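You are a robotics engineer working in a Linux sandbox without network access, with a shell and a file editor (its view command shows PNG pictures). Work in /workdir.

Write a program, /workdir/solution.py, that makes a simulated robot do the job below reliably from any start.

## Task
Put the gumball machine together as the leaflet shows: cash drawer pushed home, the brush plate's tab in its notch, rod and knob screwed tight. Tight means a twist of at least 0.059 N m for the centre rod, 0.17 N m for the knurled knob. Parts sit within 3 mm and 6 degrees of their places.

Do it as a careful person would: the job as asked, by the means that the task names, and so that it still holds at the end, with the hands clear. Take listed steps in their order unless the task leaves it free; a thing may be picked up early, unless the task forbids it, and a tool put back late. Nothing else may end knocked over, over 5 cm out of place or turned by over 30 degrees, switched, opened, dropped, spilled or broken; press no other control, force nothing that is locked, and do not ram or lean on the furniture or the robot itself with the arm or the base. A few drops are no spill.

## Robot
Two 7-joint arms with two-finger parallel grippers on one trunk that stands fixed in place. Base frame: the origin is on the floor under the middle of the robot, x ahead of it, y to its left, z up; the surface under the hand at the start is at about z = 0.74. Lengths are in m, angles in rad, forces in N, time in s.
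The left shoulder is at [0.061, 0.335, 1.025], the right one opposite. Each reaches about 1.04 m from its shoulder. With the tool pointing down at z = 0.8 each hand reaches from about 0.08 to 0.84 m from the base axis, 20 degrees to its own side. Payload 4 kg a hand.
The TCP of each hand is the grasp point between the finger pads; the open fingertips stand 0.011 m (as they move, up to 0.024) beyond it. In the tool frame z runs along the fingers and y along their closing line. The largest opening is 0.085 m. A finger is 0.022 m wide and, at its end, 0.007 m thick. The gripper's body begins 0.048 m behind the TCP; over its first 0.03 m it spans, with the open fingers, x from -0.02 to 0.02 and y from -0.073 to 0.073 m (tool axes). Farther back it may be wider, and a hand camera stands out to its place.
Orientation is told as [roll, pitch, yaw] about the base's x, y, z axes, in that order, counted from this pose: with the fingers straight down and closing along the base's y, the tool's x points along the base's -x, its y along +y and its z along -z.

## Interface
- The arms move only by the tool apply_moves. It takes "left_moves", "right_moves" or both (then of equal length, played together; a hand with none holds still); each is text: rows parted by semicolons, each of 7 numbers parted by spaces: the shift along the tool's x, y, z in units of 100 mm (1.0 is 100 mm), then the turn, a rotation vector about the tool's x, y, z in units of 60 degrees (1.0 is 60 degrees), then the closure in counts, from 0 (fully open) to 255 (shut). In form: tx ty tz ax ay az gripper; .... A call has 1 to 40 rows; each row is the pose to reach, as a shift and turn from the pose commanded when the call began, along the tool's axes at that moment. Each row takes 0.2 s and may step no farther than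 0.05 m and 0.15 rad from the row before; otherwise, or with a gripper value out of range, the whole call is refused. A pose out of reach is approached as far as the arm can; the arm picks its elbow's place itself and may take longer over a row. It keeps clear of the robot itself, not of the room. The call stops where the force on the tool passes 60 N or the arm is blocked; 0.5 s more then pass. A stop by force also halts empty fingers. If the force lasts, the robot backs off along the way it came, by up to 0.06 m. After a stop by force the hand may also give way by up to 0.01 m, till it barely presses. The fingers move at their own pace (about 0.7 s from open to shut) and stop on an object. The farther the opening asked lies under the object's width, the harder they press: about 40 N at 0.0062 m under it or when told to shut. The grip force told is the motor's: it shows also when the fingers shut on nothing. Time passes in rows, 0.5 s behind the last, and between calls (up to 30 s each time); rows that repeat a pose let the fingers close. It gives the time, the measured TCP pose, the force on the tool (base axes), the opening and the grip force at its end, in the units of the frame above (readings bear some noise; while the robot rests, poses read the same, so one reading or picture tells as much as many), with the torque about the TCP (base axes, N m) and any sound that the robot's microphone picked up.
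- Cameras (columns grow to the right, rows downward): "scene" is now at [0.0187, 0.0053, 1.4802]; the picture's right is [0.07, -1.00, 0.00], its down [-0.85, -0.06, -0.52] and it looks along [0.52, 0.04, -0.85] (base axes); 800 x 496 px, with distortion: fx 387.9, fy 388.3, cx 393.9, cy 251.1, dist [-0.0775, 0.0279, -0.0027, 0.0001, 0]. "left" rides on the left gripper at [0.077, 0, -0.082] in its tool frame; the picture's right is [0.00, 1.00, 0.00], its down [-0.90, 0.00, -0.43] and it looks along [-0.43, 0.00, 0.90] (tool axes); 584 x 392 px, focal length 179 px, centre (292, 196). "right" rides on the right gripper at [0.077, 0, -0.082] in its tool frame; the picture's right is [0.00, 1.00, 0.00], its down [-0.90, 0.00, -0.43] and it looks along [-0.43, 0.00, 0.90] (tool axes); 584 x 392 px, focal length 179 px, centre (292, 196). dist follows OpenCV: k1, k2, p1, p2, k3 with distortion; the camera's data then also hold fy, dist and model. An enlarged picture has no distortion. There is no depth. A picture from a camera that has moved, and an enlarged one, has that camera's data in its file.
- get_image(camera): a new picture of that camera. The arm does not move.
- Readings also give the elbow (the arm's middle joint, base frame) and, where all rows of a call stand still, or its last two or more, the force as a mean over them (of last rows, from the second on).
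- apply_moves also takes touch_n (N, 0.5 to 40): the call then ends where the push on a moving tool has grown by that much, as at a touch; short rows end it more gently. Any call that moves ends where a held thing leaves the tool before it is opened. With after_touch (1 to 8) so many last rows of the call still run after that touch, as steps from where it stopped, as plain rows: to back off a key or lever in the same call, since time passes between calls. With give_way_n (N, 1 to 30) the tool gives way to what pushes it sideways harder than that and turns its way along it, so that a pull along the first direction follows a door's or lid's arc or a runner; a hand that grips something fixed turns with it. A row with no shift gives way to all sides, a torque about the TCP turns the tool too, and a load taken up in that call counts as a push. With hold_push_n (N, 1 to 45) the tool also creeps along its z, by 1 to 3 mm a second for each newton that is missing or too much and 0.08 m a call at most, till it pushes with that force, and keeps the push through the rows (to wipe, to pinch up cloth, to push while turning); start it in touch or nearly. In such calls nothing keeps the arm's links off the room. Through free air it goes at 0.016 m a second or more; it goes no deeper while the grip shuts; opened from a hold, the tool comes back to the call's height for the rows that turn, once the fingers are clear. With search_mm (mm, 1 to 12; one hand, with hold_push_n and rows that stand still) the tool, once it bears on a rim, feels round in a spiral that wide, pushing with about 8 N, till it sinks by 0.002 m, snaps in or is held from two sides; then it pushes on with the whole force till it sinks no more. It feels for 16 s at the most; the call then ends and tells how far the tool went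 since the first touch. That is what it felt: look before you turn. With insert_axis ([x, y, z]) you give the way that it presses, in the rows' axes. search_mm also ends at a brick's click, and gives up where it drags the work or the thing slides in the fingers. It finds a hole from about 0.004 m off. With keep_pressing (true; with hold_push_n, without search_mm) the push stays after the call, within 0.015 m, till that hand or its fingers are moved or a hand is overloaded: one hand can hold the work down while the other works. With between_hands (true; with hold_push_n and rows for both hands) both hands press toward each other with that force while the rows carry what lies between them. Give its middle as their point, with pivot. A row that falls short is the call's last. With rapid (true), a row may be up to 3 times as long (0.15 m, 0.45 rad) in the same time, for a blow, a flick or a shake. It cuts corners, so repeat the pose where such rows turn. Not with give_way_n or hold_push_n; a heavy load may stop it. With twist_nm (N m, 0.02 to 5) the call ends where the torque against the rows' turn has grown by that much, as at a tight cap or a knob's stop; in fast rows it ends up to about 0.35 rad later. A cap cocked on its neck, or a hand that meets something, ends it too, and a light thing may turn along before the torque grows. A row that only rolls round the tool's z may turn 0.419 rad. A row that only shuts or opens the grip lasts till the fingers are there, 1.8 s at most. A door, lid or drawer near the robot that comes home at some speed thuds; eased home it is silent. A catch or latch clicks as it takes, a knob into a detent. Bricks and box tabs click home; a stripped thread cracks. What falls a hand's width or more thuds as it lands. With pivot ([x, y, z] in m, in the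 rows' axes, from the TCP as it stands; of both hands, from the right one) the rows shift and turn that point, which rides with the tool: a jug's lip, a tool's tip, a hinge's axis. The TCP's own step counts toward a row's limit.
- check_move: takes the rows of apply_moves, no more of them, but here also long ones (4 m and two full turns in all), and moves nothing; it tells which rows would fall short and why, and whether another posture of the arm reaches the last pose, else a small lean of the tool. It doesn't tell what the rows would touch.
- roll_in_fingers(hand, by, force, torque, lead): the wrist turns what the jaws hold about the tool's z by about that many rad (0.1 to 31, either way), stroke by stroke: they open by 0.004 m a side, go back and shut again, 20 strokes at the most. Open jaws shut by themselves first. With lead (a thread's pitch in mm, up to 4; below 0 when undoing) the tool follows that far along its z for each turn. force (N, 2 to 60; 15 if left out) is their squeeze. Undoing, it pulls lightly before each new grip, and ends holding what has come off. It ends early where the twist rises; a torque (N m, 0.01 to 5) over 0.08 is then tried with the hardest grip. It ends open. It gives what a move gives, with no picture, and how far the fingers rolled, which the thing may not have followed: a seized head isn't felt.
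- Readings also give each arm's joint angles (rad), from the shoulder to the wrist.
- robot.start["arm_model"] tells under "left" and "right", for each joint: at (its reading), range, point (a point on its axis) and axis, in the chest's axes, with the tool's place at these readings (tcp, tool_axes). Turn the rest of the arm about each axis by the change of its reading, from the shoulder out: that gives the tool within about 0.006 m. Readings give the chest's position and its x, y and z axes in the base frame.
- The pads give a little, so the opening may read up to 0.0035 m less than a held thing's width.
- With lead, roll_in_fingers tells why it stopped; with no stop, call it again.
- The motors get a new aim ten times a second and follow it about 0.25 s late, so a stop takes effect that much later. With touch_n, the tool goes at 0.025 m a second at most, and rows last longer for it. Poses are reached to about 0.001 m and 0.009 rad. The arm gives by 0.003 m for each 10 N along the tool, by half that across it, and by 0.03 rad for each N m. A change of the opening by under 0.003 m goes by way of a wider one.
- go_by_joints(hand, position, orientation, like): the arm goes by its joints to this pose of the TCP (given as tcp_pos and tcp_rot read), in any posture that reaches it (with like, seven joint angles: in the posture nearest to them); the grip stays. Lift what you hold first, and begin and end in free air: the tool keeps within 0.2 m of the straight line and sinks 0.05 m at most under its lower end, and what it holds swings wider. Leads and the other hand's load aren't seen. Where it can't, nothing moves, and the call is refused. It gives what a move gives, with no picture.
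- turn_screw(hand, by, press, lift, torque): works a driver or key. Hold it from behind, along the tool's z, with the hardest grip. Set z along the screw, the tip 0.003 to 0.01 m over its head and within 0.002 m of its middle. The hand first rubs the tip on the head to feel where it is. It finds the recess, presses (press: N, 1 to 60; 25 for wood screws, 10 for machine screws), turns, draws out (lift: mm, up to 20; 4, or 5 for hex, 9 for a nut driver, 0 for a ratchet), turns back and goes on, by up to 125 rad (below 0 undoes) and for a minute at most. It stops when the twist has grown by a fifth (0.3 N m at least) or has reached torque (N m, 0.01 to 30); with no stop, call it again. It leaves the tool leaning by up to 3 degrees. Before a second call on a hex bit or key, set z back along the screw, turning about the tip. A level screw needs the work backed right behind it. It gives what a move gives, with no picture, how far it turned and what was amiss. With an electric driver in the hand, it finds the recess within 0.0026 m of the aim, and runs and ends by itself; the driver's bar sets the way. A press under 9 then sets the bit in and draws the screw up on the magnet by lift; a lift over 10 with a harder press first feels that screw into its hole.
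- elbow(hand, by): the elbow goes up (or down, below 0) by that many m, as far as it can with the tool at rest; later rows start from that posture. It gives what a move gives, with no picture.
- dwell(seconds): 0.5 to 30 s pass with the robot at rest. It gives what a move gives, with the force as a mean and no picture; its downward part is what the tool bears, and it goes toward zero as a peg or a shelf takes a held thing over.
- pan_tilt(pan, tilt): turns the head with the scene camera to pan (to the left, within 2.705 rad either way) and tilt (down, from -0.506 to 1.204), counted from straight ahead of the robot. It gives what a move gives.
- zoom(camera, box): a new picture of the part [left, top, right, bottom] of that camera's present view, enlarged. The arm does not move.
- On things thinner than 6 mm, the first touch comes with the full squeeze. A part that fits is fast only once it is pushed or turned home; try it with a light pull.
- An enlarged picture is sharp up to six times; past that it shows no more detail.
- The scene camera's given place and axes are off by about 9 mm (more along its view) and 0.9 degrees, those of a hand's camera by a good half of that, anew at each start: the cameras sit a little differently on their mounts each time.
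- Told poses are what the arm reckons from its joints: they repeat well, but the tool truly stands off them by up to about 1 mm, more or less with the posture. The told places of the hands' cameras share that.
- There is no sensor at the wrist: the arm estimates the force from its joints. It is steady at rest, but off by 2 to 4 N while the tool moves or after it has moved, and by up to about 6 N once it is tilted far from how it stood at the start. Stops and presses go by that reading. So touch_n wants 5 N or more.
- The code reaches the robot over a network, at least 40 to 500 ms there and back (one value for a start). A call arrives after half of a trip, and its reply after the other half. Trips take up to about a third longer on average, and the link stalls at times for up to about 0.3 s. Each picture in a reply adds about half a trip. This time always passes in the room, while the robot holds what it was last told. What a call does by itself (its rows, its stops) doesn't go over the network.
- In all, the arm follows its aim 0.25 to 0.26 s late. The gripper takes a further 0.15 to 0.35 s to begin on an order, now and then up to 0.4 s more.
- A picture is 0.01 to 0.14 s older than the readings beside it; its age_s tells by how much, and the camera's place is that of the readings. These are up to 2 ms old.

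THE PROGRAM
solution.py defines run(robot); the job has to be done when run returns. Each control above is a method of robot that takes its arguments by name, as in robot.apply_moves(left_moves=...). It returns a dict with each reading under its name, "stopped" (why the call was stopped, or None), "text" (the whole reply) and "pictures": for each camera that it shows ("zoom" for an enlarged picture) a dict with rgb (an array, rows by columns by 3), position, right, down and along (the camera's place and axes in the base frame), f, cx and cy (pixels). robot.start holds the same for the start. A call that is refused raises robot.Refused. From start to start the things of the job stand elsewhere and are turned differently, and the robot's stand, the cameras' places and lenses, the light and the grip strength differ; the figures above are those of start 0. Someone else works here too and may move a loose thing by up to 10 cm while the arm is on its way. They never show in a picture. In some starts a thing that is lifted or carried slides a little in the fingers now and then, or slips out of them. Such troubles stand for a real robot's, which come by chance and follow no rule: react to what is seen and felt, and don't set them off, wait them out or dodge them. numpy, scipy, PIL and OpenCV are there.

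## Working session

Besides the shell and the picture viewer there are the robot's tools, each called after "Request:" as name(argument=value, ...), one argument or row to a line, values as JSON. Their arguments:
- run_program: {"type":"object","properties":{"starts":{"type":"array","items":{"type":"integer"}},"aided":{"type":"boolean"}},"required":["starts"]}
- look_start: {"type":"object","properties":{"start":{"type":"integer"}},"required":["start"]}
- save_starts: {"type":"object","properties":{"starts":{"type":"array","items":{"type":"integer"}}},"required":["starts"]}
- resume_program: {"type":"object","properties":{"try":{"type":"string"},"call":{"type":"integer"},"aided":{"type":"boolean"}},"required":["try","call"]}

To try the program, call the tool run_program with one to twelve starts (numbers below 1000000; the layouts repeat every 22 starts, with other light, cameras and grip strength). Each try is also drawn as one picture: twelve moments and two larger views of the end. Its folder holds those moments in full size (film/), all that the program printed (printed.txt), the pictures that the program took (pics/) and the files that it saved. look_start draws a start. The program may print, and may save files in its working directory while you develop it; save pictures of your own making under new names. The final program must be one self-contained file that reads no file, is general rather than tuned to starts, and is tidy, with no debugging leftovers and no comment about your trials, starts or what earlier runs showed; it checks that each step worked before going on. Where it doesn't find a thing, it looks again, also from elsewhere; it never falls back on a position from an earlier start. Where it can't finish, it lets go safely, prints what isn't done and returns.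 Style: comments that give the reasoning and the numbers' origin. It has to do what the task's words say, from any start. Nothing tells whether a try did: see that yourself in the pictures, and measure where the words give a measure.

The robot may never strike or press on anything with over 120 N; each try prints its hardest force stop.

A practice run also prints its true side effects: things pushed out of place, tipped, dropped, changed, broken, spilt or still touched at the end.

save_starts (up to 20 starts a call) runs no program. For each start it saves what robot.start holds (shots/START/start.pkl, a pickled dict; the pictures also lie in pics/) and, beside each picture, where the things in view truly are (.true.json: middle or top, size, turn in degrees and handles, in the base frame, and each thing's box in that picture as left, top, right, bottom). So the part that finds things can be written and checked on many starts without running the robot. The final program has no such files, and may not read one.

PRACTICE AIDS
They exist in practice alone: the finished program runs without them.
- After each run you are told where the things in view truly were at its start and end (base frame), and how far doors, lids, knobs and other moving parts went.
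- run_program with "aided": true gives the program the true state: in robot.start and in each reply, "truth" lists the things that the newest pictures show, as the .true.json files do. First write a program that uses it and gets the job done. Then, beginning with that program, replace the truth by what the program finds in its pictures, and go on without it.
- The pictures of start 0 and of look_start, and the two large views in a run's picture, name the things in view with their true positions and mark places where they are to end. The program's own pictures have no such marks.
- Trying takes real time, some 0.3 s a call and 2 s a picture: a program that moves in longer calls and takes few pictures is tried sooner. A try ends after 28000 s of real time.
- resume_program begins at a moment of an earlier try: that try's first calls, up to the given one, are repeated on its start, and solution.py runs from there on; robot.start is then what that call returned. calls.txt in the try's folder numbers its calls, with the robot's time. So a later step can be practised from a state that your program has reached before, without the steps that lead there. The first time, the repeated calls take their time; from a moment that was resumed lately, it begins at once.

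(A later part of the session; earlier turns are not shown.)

Request:
run_program(
  starts=[300,303,308,313],
)

```text
start 300: the program ran to its end; ended at 998 s after 307 calls; force stops 0; side effects: none; picture: runs/064_start300/film.png
truly, at the start (base frame, m): gumball machine body middle [0.565, 0.228, 0.797], turned -136.0 degrees; cash drawer middle [0.77, 0.172, 0.752], turned 179.0 degrees; dispensing wheel middle [0.788, 0.417, 0.753], turned -79.0 degrees; brush plate middle [0.73, 0.274, 0.747], turned 122.0 degrees; machine globe middle [0.655, 0.439, 0.796], turned -104.0 degrees; top ring middle [0.547, 0.003, 0.746], turned 5.0 degrees; machine lid middle [0.561, -0.224, 0.753], turned -152.0 degrees; centre rod middle [0.79, 0.062, 0.819], turned -64.0 degrees; knurled knob middle [0.724, -0.189, 0.749], turned 46.0 degrees
truly, at the end (base frame, m): gumball machine body middle [0.565, 0.228, 0.797], turned -136.0 degrees; cash drawer middle [0.552, 0.208, 0.764], turned -136.0 degrees; dispensing wheel middle [0.57, 0.224, 0.831], turned -47.0 degrees; brush plate middle [0.568, 0.226, 0.836], turned -136.0 degrees; machine globe middle [0.569, 0.224, 0.89], turned -127.0 degrees; top ring middle [0.569, 0.224, 0.944], turned 26.0 degrees; machine lid middle [0.569, 0.224, 0.958], turned -117.0 degrees; centre rod middle [0.569, 0.224, 0.912], turned -42.0 degrees; knurled knob middle [0.569, 0.224, 0.98], turned -1.0 degrees; gumball refill carton middle [0.93, -0.215, 0.89], turned -91.0 degrees
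The gumball machine is put together.

start 303: the program ran to its end; ended at 1115 s after 342 calls; force stops 0; side effects: none; picture: runs/064_start303/film.png
truly, at the start (base frame, m): gumball machine body middle [0.63, 0.041, 0.797], turned 44.0 degrees; cash drawer middle [0.726, -0.284, 0.752], turned -50.0 degrees; dispensing wheel middle [0.476, 0.05, 0.753], turned -141.0 degrees; brush plate middle [0.489, 0.337, 0.747], turned -32.0 degrees; machine globe middle [0.672, 0.287, 0.796], turned 105.0 degrees; top ring middle [0.608, -0.123, 0.746], turned -32.0 degrees; machine lid middle [0.555, -0.326, 0.753], turned -168.0 degrees; centre rod middle [0.706, -0.117, 0.819], turned -96.0 degrees; knurled knob middle [0.786, 0.0, 0.749], turned -94.0 degrees; peg block middle [0.706, -0.117, 0.753], turned -96.0 degrees; gumball refill carton middle [0.88, -0.315, 0.89], turned -91.0 degrees
truly, at the end (base frame, m): gumball machine body middle [0.63, 0.041, 0.797], turned 44.0 degrees; cash drawer middle [0.644, 0.062, 0.764], turned 44.0 degrees; dispensing wheel middle [0.626, 0.045, 0.831], turned -150.0 degrees; brush plate middle [0.629, 0.043, 0.836], turned 44.0 degrees; machine globe middle [0.626, 0.045, 0.89], turned 81.0 degrees; top ring middle [0.627, 0.045, 0.944], turned -19.0 degrees; machine lid middle [0.626, 0.045, 0.958], turned -135.0 degrees; centre rod middle [0.626, 0.045, 0.912], turned -57.0 degrees; knurled knob middle [0.626, 0.045, 0.98], turned 126.0 degrees; gumball refill carton middle [0.88, -0.315, 0.89], turned -91.0 degrees; toffee carton middle [0.88, 0.425, 0.89], turned -93.0 degrees
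Trying again: the left arm was stopped: stopped in row 17 (left hand): the arm was blocked (upper arm on something outside); the commanded pose is now the measured one.
Trying again: the left arm was stopped: stopped in row 30 (left hand): the arm was blocked (upper arm on something outside); the commanded pose is now the measured one.
The gumball machine is put together.

start 308: the program ran to its end; ended at 1083 s after 321 calls; force stops 0; side effects: none; picture: runs/064_start308/film.png
truly, at the start (base frame, m): gumball machine body middle [0.649, 0.014, 0.797], turned 161.0 degrees; cash drawer middle [0.473, -0.191, 0.752], turned -130.0 degrees; dispensing wheel middle [0.516, 0.016, 0.753], turned -88.0 degrees; brush plate middle [0.476, 0.242, 0.747], turned 79.0 degrees; machine globe middle [0.61, 0.256, 0.796], turned 8.0 degrees; top ring middle [0.412, 0.029, 0.746], turned -136.0 degrees; machine lid middle [0.542, -0.306, 0.753], turned -93.0 degrees; centre rod middle [0.658, -0.124, 0.819], turned -93.0 degrees; knurled knob middle [0.751, -0.27, 0.749], turned 4.0 degrees; peg block middle [0.658, -0.124, 0.753], turned -93.0 degrees; gumball refill carton middle [0.88, -0.315, 0.89], turned -91.0 degrees
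truly, at the end (base frame, m): gumball machine body middle [0.551, 0.069, 0.797], turned 164.0 degrees; cash drawer middle [0.527, 0.07, 0.764], turned 164.0 degrees; dispensing wheel middle [0.55, 0.063, 0.831], turned -51.0 degrees; brush plate middle [0.551, 0.066, 0.836], turned 164.0 degrees; machine globe middle [0.55, 0.063, 0.89], turned -14.0 degrees; top ring middle [0.55, 0.063, 0.944], turned -39.0 degrees; machine lid middle [0.55, 0.063, 0.958], turned -58.0 degrees; centre rod middle [0.55, 0.063, 0.912], turned -50.0 degrees; knurled knob middle [0.55, 0.063, 0.98], turned 166.0 degrees; gumball refill carton middle [0.88, -0.315, 0.89], turned -91.0 degrees; toffee carton middle [0.88, 0.425, 0.89], turned -93.0 degrees
The gumball machine is put together.

start 313: the program ran to its end; ended at 1239 s after 346 calls; force stops 0; side effects: none; picture: runs/064_start313/film.png
truly, at the start (base frame, m): gumball machine body middle [0.57, 0.021, 0.797], turned -62.0 degrees; cash drawer middle [0.554, -0.286, 0.752], turned 130.0 degrees; dispensing wheel middle [0.727, 0.125, 0.753], turned 123.0 degrees; brush plate middle [0.548, 0.173, 0.747], turned 167.0 degrees; machine globe middle [0.685, 0.253, 0.796], turned -88.0 degrees; top ring middle [0.817, -0.007, 0.746], turned -91.0 degrees; machine lid middle [0.75, -0.261, 0.753], turned -95.0 degrees; centre rod middle [0.705, -0.081, 0.819], turned -85.0 degrees; knurled knob middle [0.557, -0.163, 0.749], turned 171.0 degrees; peg block middle [0.705, -0.081, 0.753], turned -85.0 degrees
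truly, at the end (base frame, m): gumball machine body middle [0.532, 0.005, 0.797], turned -58.0 degrees; cash drawer middle [0.55, -0.012, 0.764], turned -58.0 degrees; dispensing wheel middle [0.537, 0.009, 0.831], turned 124.0 degrees; brush plate middle [0.535, 0.006, 0.836], turned -58.0 degrees; machine globe middle [0.537, 0.008, 0.89], turned -115.0 degrees; top ring middle [0.537, 0.008, 0.944], turned -136.0 degrees; machine lid middle [0.536, 0.008, 0.958], turned -78.0 degrees; centre rod middle [0.537, 0.008, 0.912], turned -54.0 degrees; knurled knob middle [0.537, 0.008, 0.98], turned 97.0 degrees; gumball refill carton middle [0.93, -0.315, 0.89], turned -91.0 degrees; toffee carton middle [0.93, 0.425, 0.89], turned -93.0 degrees
Trying again: the fingers shut to 0 mm at the plate.
The gumball machine is put together.
```

```bash
cd /workdir; for r in runs/064_*; do echo $r; cat $r/printed.txt; done; grep -n -i "block" runs/064_start303/calls.txt | cut -c1-300; ls runs/064_start303 runs/064_start303/film; head -c 600 runs/064_start303/calls.txt
```

```text
runs/064_start300
The gumball machine is put together.
runs/064_start303
Trying again: the left arm was stopped: stopped in row 17 (left hand): the arm was blocked (upper arm on something outside); the commanded pose is now the measured one.
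Trying again: the left arm was stopped: stopped in row 30 (left hand): the arm was blocked (upper arm on something outside); the commanded pose is now the measured one.
The gumball machine is put together.
runs/064_start308
The gumball machine is put together.
runs/064_start313
Trying again: the fingers shut to 0 mm at the plate.
The gumball machine is put together.
runs/064_start303:
calls.txt
film
film.png
pics
printed.txt
solution.py

runs/064_start303/film:
00_0s.png
01_41s.png
02_63s.png
03_108s.png
04_155s.png
05_203s.png
06_293s.png
07_367s.png
08_552s.png
09_829s.png
10_945s.png
11_1115s.png
1 5.0 s apply_moves
2 7.6 s apply_moves
3 12.6 s apply_moves
4 15.2 s apply_moves
5 16.3 s pan_tilt
6 16.4 s get_image
7 16.7 s zoom
8 28.5 s apply_moves
9 29.7 s dwell
10 29.8 s zoom
11 34.6 s apply_moves
12 35.7 s dwell
13 35.8 s zoom
14 41.3 s apply_moves
15 45.1 s apply_moves
16 46.2 s dwell
17 46.4 s zoom
18 50.8 s apply_moves
19 51.9 s dwell
20 52.0 s zoom
21 56.9 s apply_moves
22 58.0 s dwell
23 58.1 s zoom
24 62.2 s apply_moves
25 63.4 s dwell
26 63.5 s zoom
27 68.0 s apply_moves
28 72.2 s apply_moves
29 73.3 s dwell
30 73.4 s zoom
31 76.9 s apply_moves
32 78.0 s dwell
33 78.2 s zoom
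3
```

View /workdir/runs/064_start303/film.png

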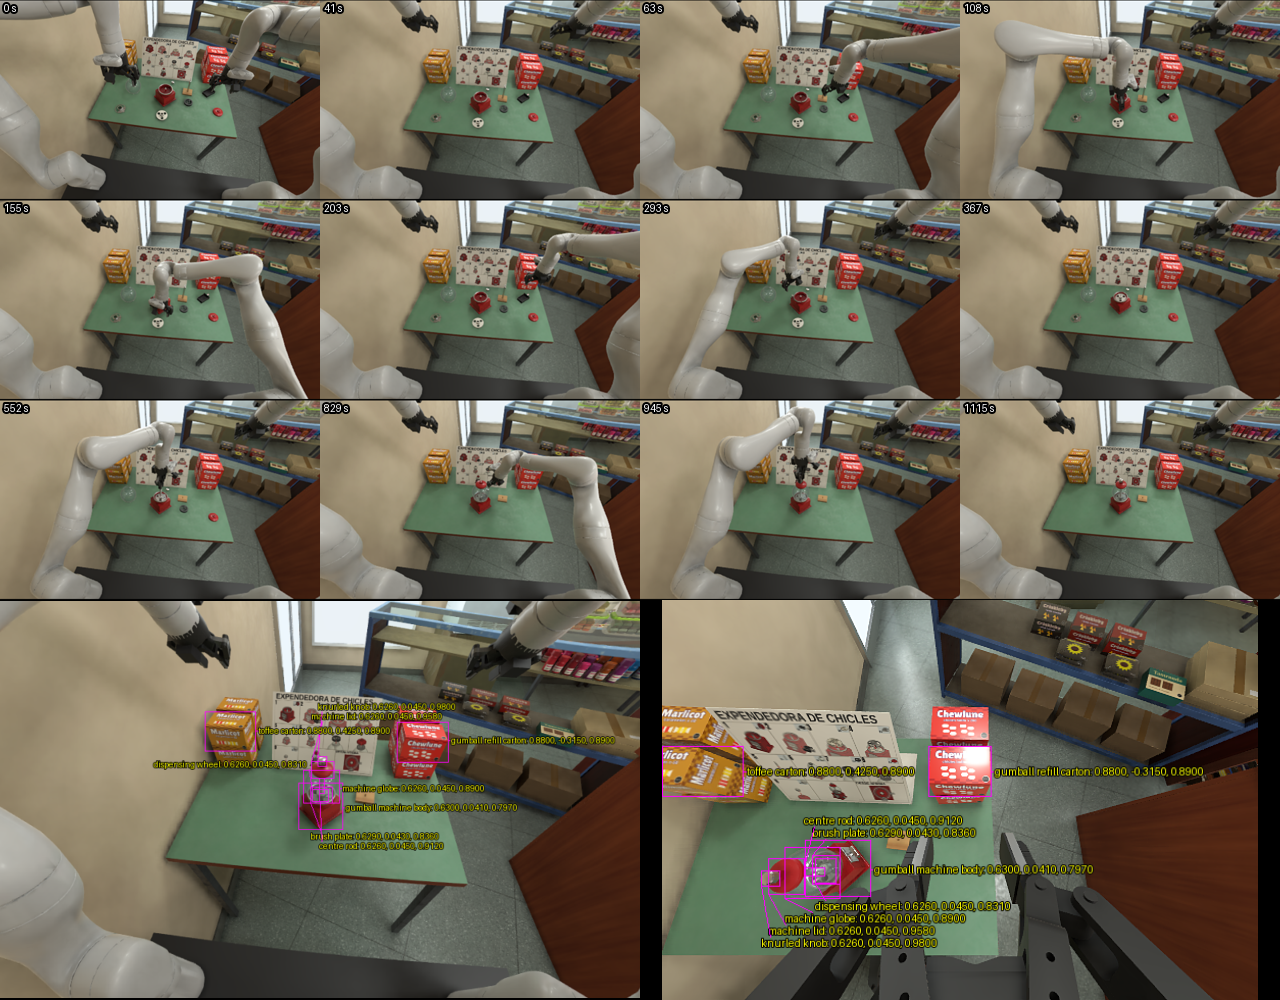

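View /workdir/runs/064_start308/film.png

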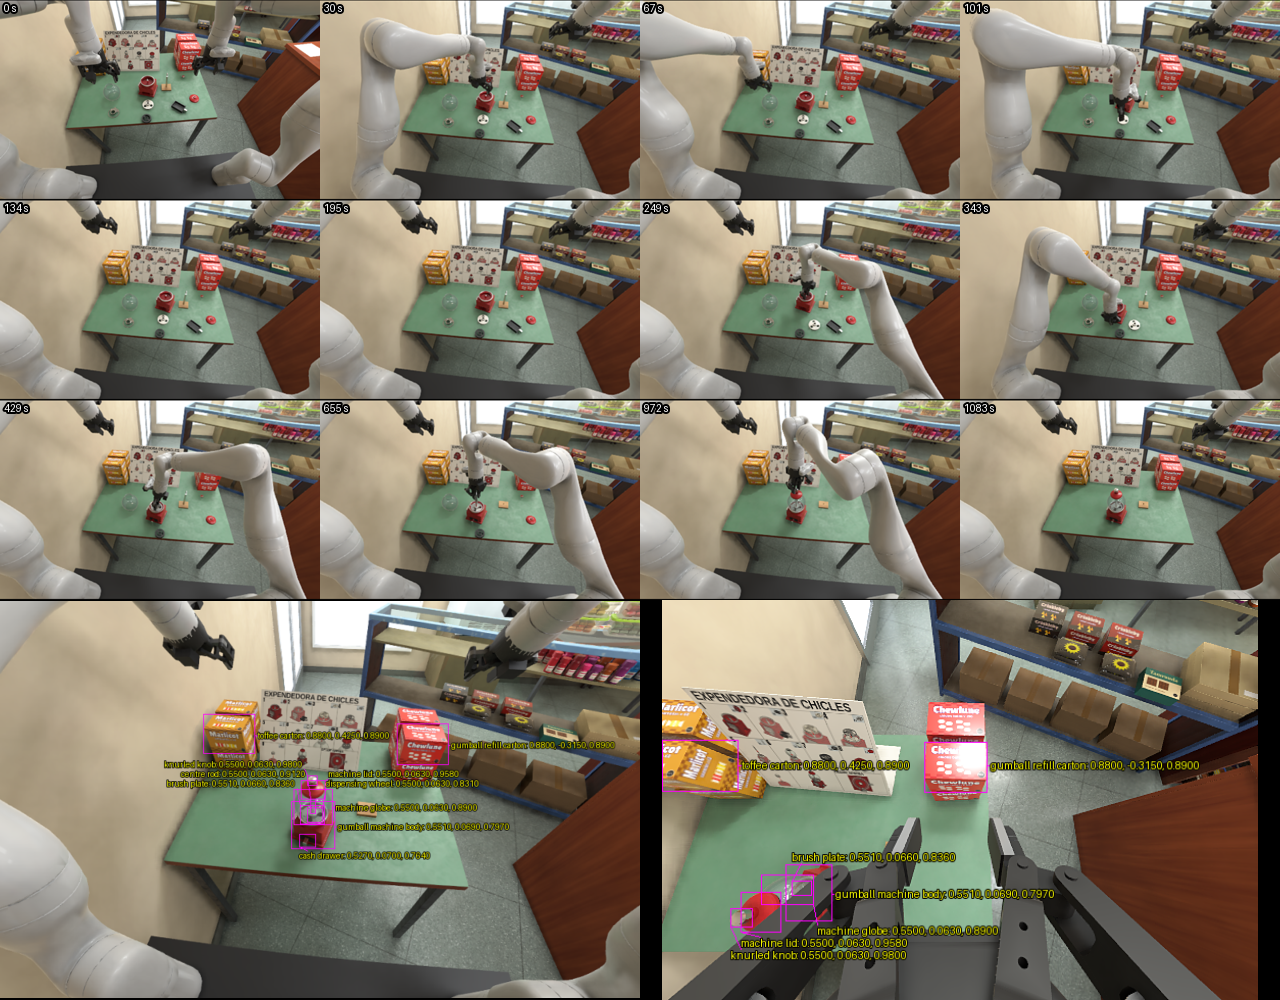

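```bash
cd /workdir; grep -n -i -E "elbow|wall" solution.py | cut -c1-170; awk '{printf "%s:%s:%s ", $1,$2,substr($4,1,5)}' runs/064_start303/calls.txt; echo; ls runs/064_start303/pics | head -150 | tr '\n' ' '
```

```text
140:    walls:  (radius, bottom, top) of round walls, whose outline depends on the viewpoint.
142:    chrome: the polished walls of a round part that may come to lie on its side.
153:    def __init__(self, edges, walls=(), ball=None, chrome=(), bore=None, tubes=(), blocks=(),
155:        self.fixed, self.walls, self.ball, self.chrome = np.vstack(edges), walls, ball, chrome
161:                        for *_, r, low, high in (*tubes, *walls * bool(ball))]
174:        columns += [(0, 0, 0, 0, r, top) for *_, r, _, top in (*tubes, *walls)]
202:        walls = [(np.arccos(wall[0] / norm(eye[:2])), *wall) for wall in self.walls if norm(eye[:2]) > wall[0]]
204:            # Such a wall only shows where it mirrors what is above the table: for 45 degrees on both
207:            walls = [(np.pi / 4, *wall) for wall in self.chrome]
209:        for (half, radius, low, high), side in product(walls, (-1, 1)):
277:              walls=[(3, 107, 134)], tubes=[(0, 6.1, 0, 106), (0, 3, 106, 135)],
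283:                walls=[(41.5, 0, 8), (26.1, 100, 113)], ball=(57.7, 47.8, 8, 98),
286:               walls=[(29.8, 0, 13)], tubes=[(22, 29.8, 0, 13)], colour='black', patch=(29, 10)),
291:               walls=[(12.28, 4.1, 14.1)], chrome=[(12.28, 4.1, 14.1), (8, 0, 4.1)], bore=3.15,
303:    rod=Shape([arc(2, 135, step=1), hexagon(6.85, 106)], walls=[(3, 107, 134)],
575:          cartons, wall) counts as tall, and so does all that is behind it.
985:    # The wall of the globe's foot, 8 mm high, in a frame on its edge whose z points out of the globe.
987:FOOT = 0.040        # that wall's radius
1234:        """The ways to pick a lying globe up by the wall of its foot, the best first. It is pinched at
1238:        # With more slant, the inner finger would meet the wall a second time.
1240:            wall = upright(side * unit(heading + np.pi / 2), z=0)
1241:            pose = pose_of(foot @ tool_frame(grip_pose('foot', wall, heading, tilt)), arm.azimuth(globe[:3, 3]))
1:5.0:apply 2:7.6:apply 3:12.6:apply 4:15.2:apply 5:16.3:pan_t 6:16.4:get_i 7:16.7:zoom 8:28.5:apply 9:29.7:dwell 10:29.8:zoom 11:34.6:apply 12:35.7:dwell 13:35.8:zoom 14:41.3:apply 15:45.1:apply 16:46.2:dwell 17:46.4:zoom 18:50.8:apply 19:51.9:dwell 20:52.0:zoom 21:56.9:apply 22:58.0:dwell 23:58.1:zoom 24:62.2:apply 25:63.4:dwell 26:63.5:zoom 27:68.0:apply 28:72.2:apply 29:73.3:dwell 30:73.4:zoom 31:76.9:apply 32:78.0:dwell 33:78.2:zoom 34:81.8:apply 35:82.9:dwell 36:83.0:zoom 37:88.3:apply 38:89.4:dwell 39:89.5:zoom 40:98.0:apply 41:99.1:dwell 42:99.2:zoom 43:108.0:apply 44:113.0:apply 45:114.2:dwell 46:114.2:zoom 47:121.3:apply 48:122.4:dwell 49:122.5:zoom 50:125.7:apply 51:126.8:dwell 52:126.9:zoom 53:130.5:apply 54:131.6:dwell 55:131.7:zoom 56:139.2:apply 57:145.6:apply 58:146.8:dwell 59:146.9:zoom 60:155.2:apply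 61:156.3:dwell 62:156.4:zoom 63:165.4:apply 64:170.2:apply 65:171.3:dwell 66:171.4:zoom 67:178.5:apply 68:179.6:dwell 69:179.7:zoom 70:182.7:apply 71:183.8:dwell 72:183.9:zoom 73:187.6:apply 74:188.7:dwell 75:188.8:zoom 76:196.3:apply 77:196.4:zoom 78:197.5:zoom 79:202.5:apply 80:203.6:dwell 81:203.7:zoom 82:210.2:apply 83:210.3:zoom 84:222.8:apply 85:227.5:apply 86:228.6:dwell 87:228.7:zoom 88:229.7:apply 89:232.9:apply 90:234.5:apply 91:235.7:apply 92:241.2:apply 93:242.3:dwell 94:242.4:zoom 95:243.8:apply 96:246.6:apply 97:247.8:apply 98:249.4:apply 99:254.6:apply 100:254.7:zoom 101:257.0:apply 102:263.4:apply 103:264.5:dwell 104:264.6:zoom 105:265.9:apply 106:269.1:apply 107:270.3:apply 108:271.5:apply 109:276.8:apply 110:277.9:dwell 111:278.0:zoom 112:279.8:dwell 113:279.9:zoom 114:283.1:apply 115:284.4:apply 116:285.4:apply 117:288.8:apply 118:290.0:apply 119:291.6:apply 120:293.2:apply 121:299.4:apply 122:300.6:dwell 123:300.6:zoom 124:302.7:apply 125:307.1:apply 126:310.3:apply 127:313.9:apply 128:315.9:apply 129:317.7:apply 130:322.2:apply 131:323.3:dwell 132:323.4:zoom 133:327.8:apply 134:327.9:zoom 135:330.1:apply 136:336.2:apply 137:337.3:dwell 138:337.5:zoom 139:338.4:apply 140:341.8:apply 141:343.7:apply 142:344.9:apply 143:348.3:apply 144:349.4:dwell 145:349.5:zoom 146:351.3:dwell 147:351.5:zoom 148:352.9:apply 149:357.5:apply 150:358.7:apply 151:360.3:apply 152:361.4:dwell 153:361.5:zoom 154:366.9:apply 155:366.9:zoom 156:369.0:apply 157:373.8:apply 158:375.0:apply 159:376.8:apply 160:380.8:apply 161:380.9:zoom 162:382.9:apply 163:390.2:apply 164:391.4:apply 165:393.1:apply 166:399.1:apply 167:399.2:zoom 168:401.1:apply 169:407.9:apply 170:409.0:dwell 171:409.2:zoom 172:411.0:apply 173:414.4:apply 174:416.3:apply 175:417.5:apply 176:423.5:apply 177:424.6:dwell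 178:424.7:zoom 179:426.6:dwell 180:426.7:zoom 181:428.1:apply 182:431.1:apply 183:436.5:apply 184:437.7:apply 185:439.0:apply 186:440.6:apply 187:441.8:dwell 188:441.9:zoom 189:446.6:apply 190:446.7:zoom 191:448.6:apply 192:452.8:apply 193:453.9:dwell 194:454.0:zoom 195:455.2:apply 196:458.4:apply 197:459.8:apply 198:461.0:apply 199:465.6:apply 200:466.7:dwell 201:466.8:zoom 202:469.1:dwell 203:469.2:zoom 204:470.6:apply 205:472.3:apply 206:474.1:apply 207:475.3:apply 208:477.0:apply 209:478.2:apply 210:482.4:apply 211:486.2:apply 212:487.3:dwell 213:487.4:zoom 214:488.6:apply 215:491.8:apply 216:493.2:apply 217:552.3:roll_ 218:553.3:apply 219:612.6:roll_ 220:613.5:apply 221:675.0:roll_ 222:675.8:apply 223:688.1:roll_ 224:689.3:apply 225:691.1:apply 226:692.2:dwell 227:692.3:zoom 228:696.4:apply 229:696.5:zoom 230:698.9:apply 231:702.6:apply 232:703.8:dwell 233:703.9:zoom 234:705.0:apply 235:708.2:apply 236:710.5:apply 237:711.8:apply 238:717.6:apply 239:718.7:dwell 240:718.8:zoom 241:721.1:dwell 242:721.2:zoom 243:722.7:apply 244:729.0:apply 245:731.0:apply 246:732.1:apply 247:733.8:apply 248:734.9:dwell 249:735.0:zoom 250:739.2:apply 251:739.3:zoom 252:741.1:apply 253:747.4:apply 254:748.5:dwell 255:748.6:zoom 256:749.5:apply 257:752.8:apply 258:754.6:apply 259:755.9:apply 260:760.0:apply 261:761.1:dwell 262:761.2:zoom 263:763.0:dwell 264:763.1:zoom 265:764.7:apply 266:766.4:apply 267:768.7:apply 268:771.9:apply 269:772.9:apply 270:774.1:apply 271:775.7:apply 272:776.8:dwell 273:776.9:zoom 274:780.9:apply 275:781.0:zoom 276:783.1:apply 277:787.9:apply 278:789.0:dwell 279:789.3:zoom 280:790.4:apply 281:793.6:apply 282:795.5:apply 283:796.7:apply 284:803.9:apply 285:805.0:dwell 286:805.1:zoom 287:806.9:dwell 288:807.0:zoom 289:808.9:apply 290:813.3:apply 291:814.7:apply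 292:816.3:apply 293:817.4:dwell 294:817.5:zoom 295:821.9:apply 296:822.0:zoom 297:823.8:apply 298:829.5:apply 299:830.6:dwell 300:830.7:zoom 301:831.7:apply 302:835.1:apply 303:836.5:apply 304:837.8:apply 305:843.6:apply 306:844.8:dwell 307:844.9:zoom 308:846.7:apply 309:849.1:apply 310:850.3:apply 311:851.9:apply 312:858.6:apply 313:858.7:zoom 314:860.5:apply 315:865.1:apply 316:866.2:dwell 317:866.3:zoom 318:867.5:apply 319:870.9:apply 320:872.3:apply 321:873.5:apply 322:878.6:apply 323:879.7:dwell 324:879.8:zoom 325:881.5:dwell 326:881.6:zoom 327:883.0:apply 328:884.8:apply 329:945.0:roll_ 330:945.8:apply 331:1007.3:roll_ 332:1008.1:apply 333:1076.7:roll_ 334:1077.5:apply 335:1091.9:roll_ 336:1092.7:apply 337:1105.6:roll_ 338:1106.8:apply 339:1109.5:apply 340:1110.6:dwell 341:1110.7:zoom 342:1114.4:apply 
000_left.json 000_left.png 000_right.json 000_right.png 000_scene.json 000_scene.png 008_scene.json 008_scene.png 009_zoom.json 009_zoom.png 013_zoom.json 013_zoom.png 017_zoom.json 017_zoom.png 022_zoom.json 022_zoom.png 027_zoom.json 027_zoom.png 031_zoom.json 031_zoom.png 035_zoom.json 035_zoom.png 040_zoom.json 040_zoom.png 044_zoom.json 044_zoom.png 047_zoom.json 047_zoom.png 052_zoom.json 052_zoom.png 056_zoom.json 056_zoom.png 062_zoom.json 062_zoom.png 066_zoom.json 066_zoom.png 069_zoom.json 069_zoom.png 073_zoom.json 073_zoom.png 079_zoom.json 079_zoom.png 083_zoom.json 083_zoom.png 088_zoom.json 088_zoom.png 092_zoom.json 092_zoom.png 095_zoom.json 095_zoom.png 099_zoom.json 099_zoom.png 101_zoom.json 101_zoom.png 102_zoom.json 102_zoom.png 106_zoom.json 106_zoom.png 108_zoom.json 108_zoom.png 113_zoom.json 113_zoom.png 121_zoom.json 121_zoom.png 128_zoom.json 128_zoom.png 133_zoom.json 133_zoom.png 141_zoom.json 141_zoom.png 143_zoom.json 143_zoom.png 154_zoom.json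 154_zoom.png 164_zoom.json 164_zoom.png 167_zoom.json 167_zoom.png 171_zoom.json 171_zoom.png 179_zoom.json 179_zoom.png 181_zoom.json 181_zoom.png 187_zoom.json 187_zoom.png 190_zoom.json 190_zoom.png 196_zoom.json 196_zoom.png 203_zoom.json 203_zoom.png 207_zoom.json 207_zoom.png 215_zoom.json 215_zoom.png 217_zoom.json 217_zoom.png 226_zoom.json 226_zoom.png 228_zoom.json 228_zoom.png 232_zoom.json 232_zoom.png 240_zoom.json 240_zoom.png 242_zoom.json 242_zoom.png 253_zoom.json 253_zoom.png 270_zoom.json 270_zoom.png 272_zoom.json 272_zoom.png 276_zoom.json 276_zoom.png 284_zoom.json 284_zoom.png 286_zoom.json 286_zoom.png 293_zoom.json 293_zoom.png 295_zoom.json 295_zoom.png 300_zoom.json 300_zoom.png 307_zoom.json 307_zoom.png 309_zoom.json 309_zoom.png 318_zoom.json 318_zoom.png 320_zoom.json 320_zoom.png 325_zoom.json 325_zoom.png 332_zoom.json 332_zoom.png 334_zoom.json 334_zoom.png 340_zoom.json 340_zoom.png 342_zoom.json 342_zoom.png 347_zoom.json 347_zoom.png 354_zoom.json 354_zoom.png 360_zoom.json 360_zoom.png 
```

```bash
cd /workdir; sed -n 735,965p solution.py
```

```text
    """The pose, drawn back along the fingers."""
    return shifted(pose, -distance * tool_frame(pose)[:3, 2])


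def look_pose(point, heading, tilt, height):
    """The pose, this high over the point, whose camera has the point clear of the fingers:
    0.27 rad from their direction."""
    camera = 0.077 * np.array([np.cos(tilt), np.sin(tilt)]) + 0.082 * np.array([-np.sin(tilt), np.cos(tilt)])
    ahead = camera[0] + (height + camera[1]) * np.tan(tilt - 0.27)
    return np.r_[point - ahead * unit(heading) + height * UP, heading, tilt, 0]


def between(a, b, step, turn):
    """Even steps from pose a to pose b, without a."""
    count = max(1, int(np.ceil(max(norm((b - a)[:3]) / step, norm((b - a)[3:]) / turn))))
    return [a + (b - a) * (i + 1) / count for i in range(count)]


def closure_for(opening):
    """A count of closure is 0.335 mm."""
    return int(np.clip(round((0.0853 - opening) / 0.000335), 0, 255))


def fingertip(opening):
    """How far the fingertips stand beyond the TCP. They swing on links 57 mm long."""
    return np.sqrt(0.05715 ** 2 - (opening / 2 - 0.0055) ** 2) - 0.0324


def finger_solids(opening):
    """What of the hand its camera sees: pads, fingers, links and palm, in the tool's frame."""
    half, tip = opening / 2 / MM, fingertip(opening) / MM
    right = [corners(-12, 12, half - 1.2, half + 8, tip - 38, tip + 0.5),
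             corners(-14, 14, half + 5, half + 19, tip - 60, tip - 17),
             np.r_[corners(-20, 20, half - 1, half + 32, tip - 44, tip - 42), corners(-20, 20, 5, 75, -62, -58)]]
    return [solid * MM for solid in (*right, *(solid * [1, -1, 1] for solid in right),
                                     corners(-38, 38, -40, 40, -85, -48))]


def hand_lumps(opening):
    """The hand as lumps (x, y, z, level radius, half height) in the tool's frame."""
    half, tip = opening / 2 / MM, fingertip(opening) / MM
    right = [(6, half + 4, tip - 6, 7), (-6, half + 4, tip - 6, 7), (0, half + 8, tip - 28, 13),
             (0, half + 14, tip - 55, 20), (0, 53, -58, 21), (0, 22, -68, 21), (52, 22, -150, 26)]
    middle = [(0, 0, -116, 39), (0, 0, -170, 48), (0, 0, -240, 50),     # palm and wrist
              (90, 0, -94, 20), (62, 0, -95, 16), (-38, 0, -98, 18)]    # camera, bracket, plug
    lumps = np.array(right + [(x, -y, z, r) for x, y, z, r in right] + middle) * MM
    return lumps[:, [0, 1, 2, 3, 3]]


class Arm:
    """One arm, its hand and the hand's camera."""

    def __init__(self, robot, side):
        self.robot, self.side = robot, side
        self.sign = 1 if side == 'left' else -1
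        self.shoulder = np.array([0.061, 0.335 * self.sign, 1.025])
        # High, and out of the scene camera's view and the other arm's way.
        self.parking = np.array([0.67, 0.32 * self.sign, 1.24, 0, 0.7, 0])
        self.take_over(robot.start)
        self.closure = 0
        self.whole_picture = robot.start['pictures'][side]
        self.camera = np.linalg.inv(self.tool) @ camera_of(self.whole_picture)
        self.mount = np.zeros(6)
        self.calibrated = False
        self.load = None            # the name of the part in the fingers,
        self.held = None            # and its frame in the tool's
        self.exit = []              # the poses that lead out of a tight place

    def read(self, reply):
        turn = Rotation.from_euler('xyz', reply[self.side + '_tcp_rot']).as_matrix()
        self.tool = frame(reply[self.side + '_tcp_pos'], turn @ OVERTURN)
        self.opening, self.joints = reply[self.side + '_opening'], np.array(reply[self.side + '_joint angles'])
        self.real = pose_of(self.tool, self.pose[3])

    def follow(self):
        """After a stop or a push, the commanded pose has followed the hand."""
        self.pose, self.marks = self.real, np.zeros((0, 6))

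    def take_over(self, reply):
        """Goes on from a pose that no rows have led to. The last joint is mid-range when the camera
        is on the far side, so it tells how the heading is wound."""
        place, last_joint = reply[self.side + '_tcp_pos'], reply[self.side + '_joint angles'][6]
        self.pose = np.r_[place, self.azimuth(place) - self.sign * last_joint, 0, 0]
        self.read(reply)
        self.follow()

    def reckon(self):
        """Rows count from the commanded pose, which is not told. After a stop it is known only from
        one reading, and 5 mrad there are 3 mm after a long way. So the poses since then are fitted
        to their readings at rest, each as six marks round the TCP."""
        marks = 0.13 * np.r_[np.eye(3), -np.eye(3)]     # here 3 mrad weigh as much as 0.4 mm
        self.marks = np.r_[self.marks, np.c_[put(tool_frame(self.pose), marks), put(self.tool, marks)]]
        middle = self.marks.mean(axis=0)
        aimed, reached = np.hsplit(self.marks - middle, 2)
        turn = Rotation.align_vectors(reached, aimed)[0].as_matrix()
        change = frame(middle[3:] - turn @ middle[:3], turn)
        self.marks[:, :3] = put(change, self.marks[:, :3])
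        self.pose = pose_of(change @ tool_frame(self.pose), self.pose[3])

    def parked(self):
        return norm(self.pose - self.parking) < 0.02

    def untwist(self):
        """An arm may begin with its shoulder half a turn round and bent backward. Rows keep it so,
        and it then can't swing across. Parked, it has room to change its posture."""
        if abs(self.joints - PLAIN_POSTURE).max() > 1.2:
            turn = Rotation.from_matrix(tool_frame(self.parking)[:3, :3] @ OVERTURN).as_euler('xyz')
            with suppress(self.robot.Refused):      # it may still do as it is
                self.take_over(self.robot.go_by_joints(hand=self.side, position=self.parking[:3].tolist(),
                                                       orientation=turn.tolist(), like=PLAIN_POSTURE))

    def azimuth(self, point):
        return np.arctan2(point[1] - self.shoulder[1], point[0] - self.shoulder[0])

    def pose_for(self, part, held):
        """The pose that brings a part, held so, to this frame."""
        return pose_of(part @ np.linalg.inv(held), self.azimuth(part[:3, 3]))

    def wrist(self, pose):
        """The wrist as seen from the shoulder, and the least and greatest level distance that it
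        can have at its height. Nearer in, the upper arm would stand upright and flip over."""
        wrist = backed(pose, HAND)[:3] - self.shoulder
        least = UPPER_ARM * np.sin(0.2) + np.sqrt(max(
            FOREARM ** 2 - (UPPER_ARM * np.cos(0.2) - wrist[2]) ** 2, 0.2 ** 2))
        return wrist, least, np.sqrt(max(STRETCH ** 2 - wrist[2] ** 2, least ** 2))

    def reaches(self, pose):
        """Whether the arm takes this pose with some way left in every joint."""
        wrist, least, most = self.wrist(pose)
        azimuth = np.arctan2(wrist[1], wrist[0])
        if not least - MM <= norm(wrist[:2]) <= most + MM or abs(pose[3] - azimuth) > 2.55:
            return False
        slope = np.arctan2(wrist[2], norm(wrist[:2])) - np.arccos(
            (FOREARM ** 2 + wrist @ wrist - UPPER_ARM ** 2) / (2 * FOREARM * norm(wrist)))
        ahead, _, up = tool_frame(pose)[:3, 2] @ spin(azimuth * UP) @ spin([0, -slope, 0])
        # The hand has to hang under the forearm's line: on its way across, the wrist would flip over.
        return up < -0.1 and 0.3 < np.arccos(np.clip(ahead, -1, 1)) < 1.95

    def in_reach(self, pose):
        """The pose, shifted toward the shoulder or away from it as far as the reach demands."""
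        wrist, least, most = self.wrist(pose)
        distance = norm(wrist[:2])
        return shifted(pose, wrist * [1, 1, 0] * (np.clip(distance, least, most) / distance - 1))

    def play(self, poses, **options):
        """One row for each pose. Returns why the arm stopped short, or None."""
        while poses:
            # A call has 40 rows at most, and its turns stay under half a turn to be unambiguous.
            count = next((i for i, pose in enumerate(poses[:40]) if abs(pose[3] - self.pose[3]) > 2.8), 40)
            batch, poses = poses[:count], poses[count:]
            back = np.linalg.inv(tool_frame(self.pose))
            rows = []
            for pose in batch:
                change = back @ tool_frame(pose)
                row = np.r_[change[:3, 3] * 10, Rotation.from_matrix(change[:3, :3]).as_rotvec() * 3 / np.pi]
                rows.append(' '.join(f'{value:.5f}' for value in row) + f' {self.closure}')
            reply = self.robot.apply_moves(**{self.side + '_moves': ';'.join(rows)}, **options)
            self.read(reply)
            self.pose, stopped, off = batch[-1], reply['stopped'], self.real - batch[-1]
            # A load or a push bends the arm by some mm; much more than that is a fault.
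            if not stopped and 'hold_push_n' not in options and (norm(off[:3]) > 0.02 or norm(off[3:]) > 0.08):
                stopped = 'it fell short'
            if stopped or 'hold_push_n' in options:
                self.follow()
            if self.load and 'left the tool' in (stopped or ''):
                self.read(self.robot.dwell(seconds=1))      # the fingers close on what is left
            if self.load and self.opening < grip_of(self.load, self.held).width / 3:
                name, self.load = self.load, None
                raise Setback(f'the {name} has slipped out of the fingers', name, self.tool @ self.held)
            if stopped:
                return stopped
        return None

    def move(self, *goals, speed=0.15, touch=0):
        """Goes straight from goal to goal. With touch (N), returns whether it met something."""
        poses = [self.pose]
        for goal in goals:
            poses += between(poses[-1], goal, speed * 0.2, 0.13)
        stopped = self.play(poses[1:], **({'touch_n': touch} if touch else {}))
        if stopped and not touch:
            raise Setback(f'the {self.side} arm was stopped: {stopped}')
        return bool(stopped)

    def leave(self):
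        """Backs out of a tight place."""
        way, self.exit = self.exit, []
        self.move(*way, speed=0.08)

    def press(self, poses, force, **options):
        """Plays these poses while it pushes straight down."""
        down = [round(float(value), 4) for value in -self.tool[2, :3]]
        self.play(poses, hold_push_n=force, insert_axis=down, **options)

    def set_fingers(self, opening):
        self.closure = closure_for(opening)
        self.play([self.pose])

    def release(self, opening):
        self.load = None
        self.set_fingers(opening)

    def roll(self, angle, squeeze, twist):
        """Screws in with the fingers. Returns how far they turned, and why they stopped, if they did."""
        self.load = None
        reply = self.robot.roll_in_fingers(hand=self.side, by=angle, force=squeeze, torque=twist, lead=PITCH / MM)
        self.take_over(reply)
        self.closure = closure_for(self.opening)
        return abs(reply['fingers rolled']), reply['stopped'] or ''

    def view(self, points):
        """An enlarged picture of these points. The camera's frame is taken from the hand's at
        rest, so that what is measured in it goes with the poses that the hand is sent to."""
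        self.read(self.robot.dwell(seconds=0.5))
        self.reckon()
        told = self.tool @ self.camera
        box = zoom_box(self.whole_picture, told @ frame(self.mount[:3], spin(self.mount[3:])), points)
        view = View(self.robot.zoom(camera=self.side, box=box)['pictures']['zoom'], told, self.mount)
        view.hidden = view.blind = view.outline(self.tool, finger_solids(self.opening))
        return view

    def shadow(self, view, tool):
        """A mask of what the held part hides in a view, with the tool at this frame."""
        return view.outline(tool @ self.held, SHAPES[self.load].solids if self.load != 'globe' else [])

    def would_see(self, pose, shape, place):
        """The share of a shape's edges that would show past fingers and load from this pose."""
        tool = tool_frame(pose)
        view = View(self.whole_picture, tool @ self.camera, self.mount)
        view.hidden = view.outline(tool, finger_solids(self.opening)) | self.shadow(view, tool)
        return view.sample(1 - view.hidden, view.project(shape, place)[1]).mean()
```

```bash
cd /workdir; cat > solution.py <<'EOF'
def run(robot):
    s = robot.start
    for k in ('stopped', 'left_tcp_pos', 'left_tcp_rot', 'left_elbow', 'left_joint angles', 'left_ft_force', 'text'):
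        print(k, s.get(k))
    robot.pan_tilt(pan=1.2, tilt=0.3)
    robot.get_image(camera='scene')
EOF
grep -n -E "^(HAND|UPPER_ARM|FOREARM|STRETCH|PLAIN_POSTURE)" dev/final_064.py; grep -n "    def go" -A62 dev/final_064.py
```

```text
306:HANDLE, FLANKS = (Shape([line((x0, y, 57.5), (x1, y, 57.5)) for x0, x1 in spans for y in (-64, -66, -68)],
711:UPPER_ARM, FOREARM, HAND = 0.4208, 0.3143, 0.3095   # from the arm's model
712:STRETCH = 0.718                                     # shoulder to wrist; the straight arm has 0.735
713:PLAIN_POSTURE = [0, 0.24, 0, 1.2, 0, 1.0, 0]        # the joints of a parked arm with none twisted
1511:    def go(self, arm, goal):
1512-        """Takes a hand to the goal, with the other out of the way. An empty hand travels above
1513-        all loose things, wherever they may have been put; a part is carried as low as it can be."""
1514-        for other in self.arms:
1515-            if other is not arm and not other.parked():
1516-                self.travel(other, other.parking)
1517-        self.travel(arm, goal)
1518-
1519-    def travel(self, arm, goal):
1520-        lumps = laden(arm.load, arm.held) if arm.load else hand_lumps(arm.opening)
1521-        least = min(arm.pose[2], goal[2]) if arm.load else TABLE + 0.19
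1522-        stopped = arm.play(self.planner.route(arm, goal, lumps, without(self.things, arm.load), least))
1523-        if stopped:
1524-            arm.exit = [arm.in_reach(shifted(arm.pose, 0.08 * UP))]
1525-            raise Setback(f'the {arm.side} arm was stopped: {stopped}')
1526-
1527-    def park(self):
1528-        for arm in self.arms:
1529-            if not arm.parked():
1530-                if self.planner:
1531-                    self.travel(arm, arm.parking)
1532-                else:       # the hands begin above everything
1533-                    arm.move(np.r_[0.52, 0.3 * arm.sign, 1.12, 0, 0, 0], arm.parking)
1534-            arm.untwist()
1535-
1536-    def look_at(self, point, arms=None):
1537-        """Takes a hand to where it sees this point from above. Returns its arm."""
1538-        plan = best_of(self.planner.lookouts(point, self.things, arms))
1539-        if not plan:
1540-            raise Setback('no hand can look at the machine', 'body')
1541-        self.go(plan.arm, plan.grip)
1542-        return plan.arm
1543-
1544-    def pegged(self):
1545-        """Whether the rod stands on its block, as it does at first."""
1546-        if 'rod' not in self.things:
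1547-            return True
1548-        rod = self.things['rod']
1549-        return ('rod' not in self.fallen and abs(rod[2, 3] - TABLE - PEG) < MM
1550-                and apart(rod, self.things.get('block', rod)) < 0.01)
1551-
1552-    def over_machine(self, name, pose):
1553-        """Whether a part at this frame is on the machine, or would fall onto it."""
1554-        ground = SHAPES[name].ground(pose)
1555-        return ground[2, 3] > TABLE + 0.06 and apart(ground, self.things['body']) < 0.1
1556-
1557-    def note(self, name, pose):
1558-        """Notes a thing's frame, and those of the things that ride on it."""
1559-        if name == 'body' and name in self.things:
1560-            change = pose @ np.linalg.inv(self.things[name])
1561-            self.things.update({part: change @ self.things[part] for part in self.mounted})
1562-        if name == 'block' and self.pegged():
1563-            self.things['rod'] = moved(pose, np.r_[PEG * UP, 0, 0, 0])
1564-        self.things[name] = pose
1565-
1566-    def doubt(self, name, dropped=None):
1567-        """Has a thing looked for at the next survey. Till then it is steered round where it was,
1568-        or under the frame that it has dropped from."""
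1569-        if name == 'rod' and self.pegged():
1570-            self.doubted.add('block')
1571-        if name in self.mounted:
1572-            self.mounted.remove(name)
1573-            dropped = self.things[name]
```

Request:
resume_program(
  try="064_start303",
  call=157,
)

```text
start 303: the program ran to its end; ended at 376 s after 2 calls; force stops 0; side effects: none; picture: runs/065_start303/film.png
truly, at the start (base frame, m): gumball machine body middle [0.63, 0.041, 0.797], turned 44.0 degrees; cash drawer middle [0.726, -0.284, 0.752], turned -50.0 degrees; dispensing wheel middle [0.476, 0.05, 0.753], turned -141.0 degrees; brush plate middle [0.489, 0.337, 0.747], turned -32.0 degrees; machine globe middle [0.672, 0.287, 0.796], turned 105.0 degrees; top ring middle [0.608, -0.123, 0.746], turned -32.0 degrees; machine lid middle [0.555, -0.326, 0.753], turned -168.0 degrees; centre rod middle [0.706, -0.117, 0.819], turned -96.0 degrees; knurled knob middle [0.786, 0.0, 0.749], turned -94.0 degrees; peg block middle [0.706, -0.117, 0.753], turned -96.0 degrees; gumball refill carton middle [0.88, -0.315, 0.89], turned -91.0 degrees
truly, at the end (base frame, m): gumball machine body middle [0.63, 0.041, 0.797], turned 44.0 degrees; cash drawer middle [0.644, 0.062, 0.764], turned 44.0 degrees; dispensing wheel middle [0.626, 0.045, 0.831], turned -150.0 degrees; brush plate middle [0.489, 0.337, 0.747], turned -32.0 degrees; machine globe middle [0.672, 0.287, 0.796], turned 105.0 degrees; top ring middle [0.608, -0.123, 0.746], turned -32.0 degrees; machine lid middle [0.555, -0.326, 0.753], turned -168.0 degrees; centre rod middle [0.706, -0.117, 0.819], turned -96.0 degrees; knurled knob middle [0.786, 0.0, 0.749], turned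 -94.0 degrees; toffee carton middle [0.88, 0.425, 0.89], turned -93.0 degrees; gumball refill carton middle [0.88, -0.315, 0.89], turned -91.0 degrees; toffee carton middle [0.88, 0.425, 0.79], turned -89.0 degrees
stopped stopped in row 17 (left hand): the arm was blocked (upper arm on something outside); the commanded pose is now the measured one
left_tcp_pos [0.5621, 0.3289, 1.068]
left_tcp_rot [-0.04, 0.27, 1.85]
left_elbow [0.2219, 0.475, 1.385]
left_joint angles [-0.695, 0.555, -0.948, 1.3, 0.218, 1.342, 1.112]
left_ft_force [1.8, -0.7, -0.4]
text clock: 373.8
left_tcp_pos: [0.5621, 0.3289, 1.068]
left_tcp_rot: [-0.04, 0.27, 1.85]
left_ft_force: [1.8, -0.7, -0.4]
left_torque: [0.23, 0.27, -0.12]
left_opening: 0.05
left_grip_force: 0.1
left_joint angles: [-0.695, 0.555, -0.948, 1.3, 0.218, 1.342, 1.112]
left_elbow: [0.2219, 0.475, 1.385]
right_tcp_pos: [0.6688, -0.3192, 1.2416]
right_tcp_rot: [0.007, 0.702, -3.14]
right_ft_force: [1.6, -1.3, -0.4]
right_torque: [0.04, 0.38, 0.16]
right_opening: 0.0441
right_grip_force: 0.1
right_joint angles: [-0.531, 0.335, -0.866, 1.175, 0.457, 1.065, -0.3]
right_elbow: [0.1719, -0.404, 1.4239]
left joints allow a turn about the tool's z of: [2.618, -4.538]
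the left upper arm leant on something, up to 65 N
chest position: [-0.0001, 0.0001, 1.0248]
chest axes: [[1.0, 0.0, 0.0], [0.0, 1.0, -0.0001], [0.0, 0.0001, 1.0]]
head pan, tilt: [0.101, 0.848]
hardest press of base, trunk or arm so far: 63 N
stops so far: 1
stopped in row 17 (left hand): the arm was blocked (upper arm on something outside); the commanded pose is now the measured one
```

```bash
cd /workdir; cp dev/final_064.py solution.py; ls -d runs/06[5-9]*; ls runs/065*/pics | tail
```

```text
runs/065_start303
195_scene.json
195_scene.png
```

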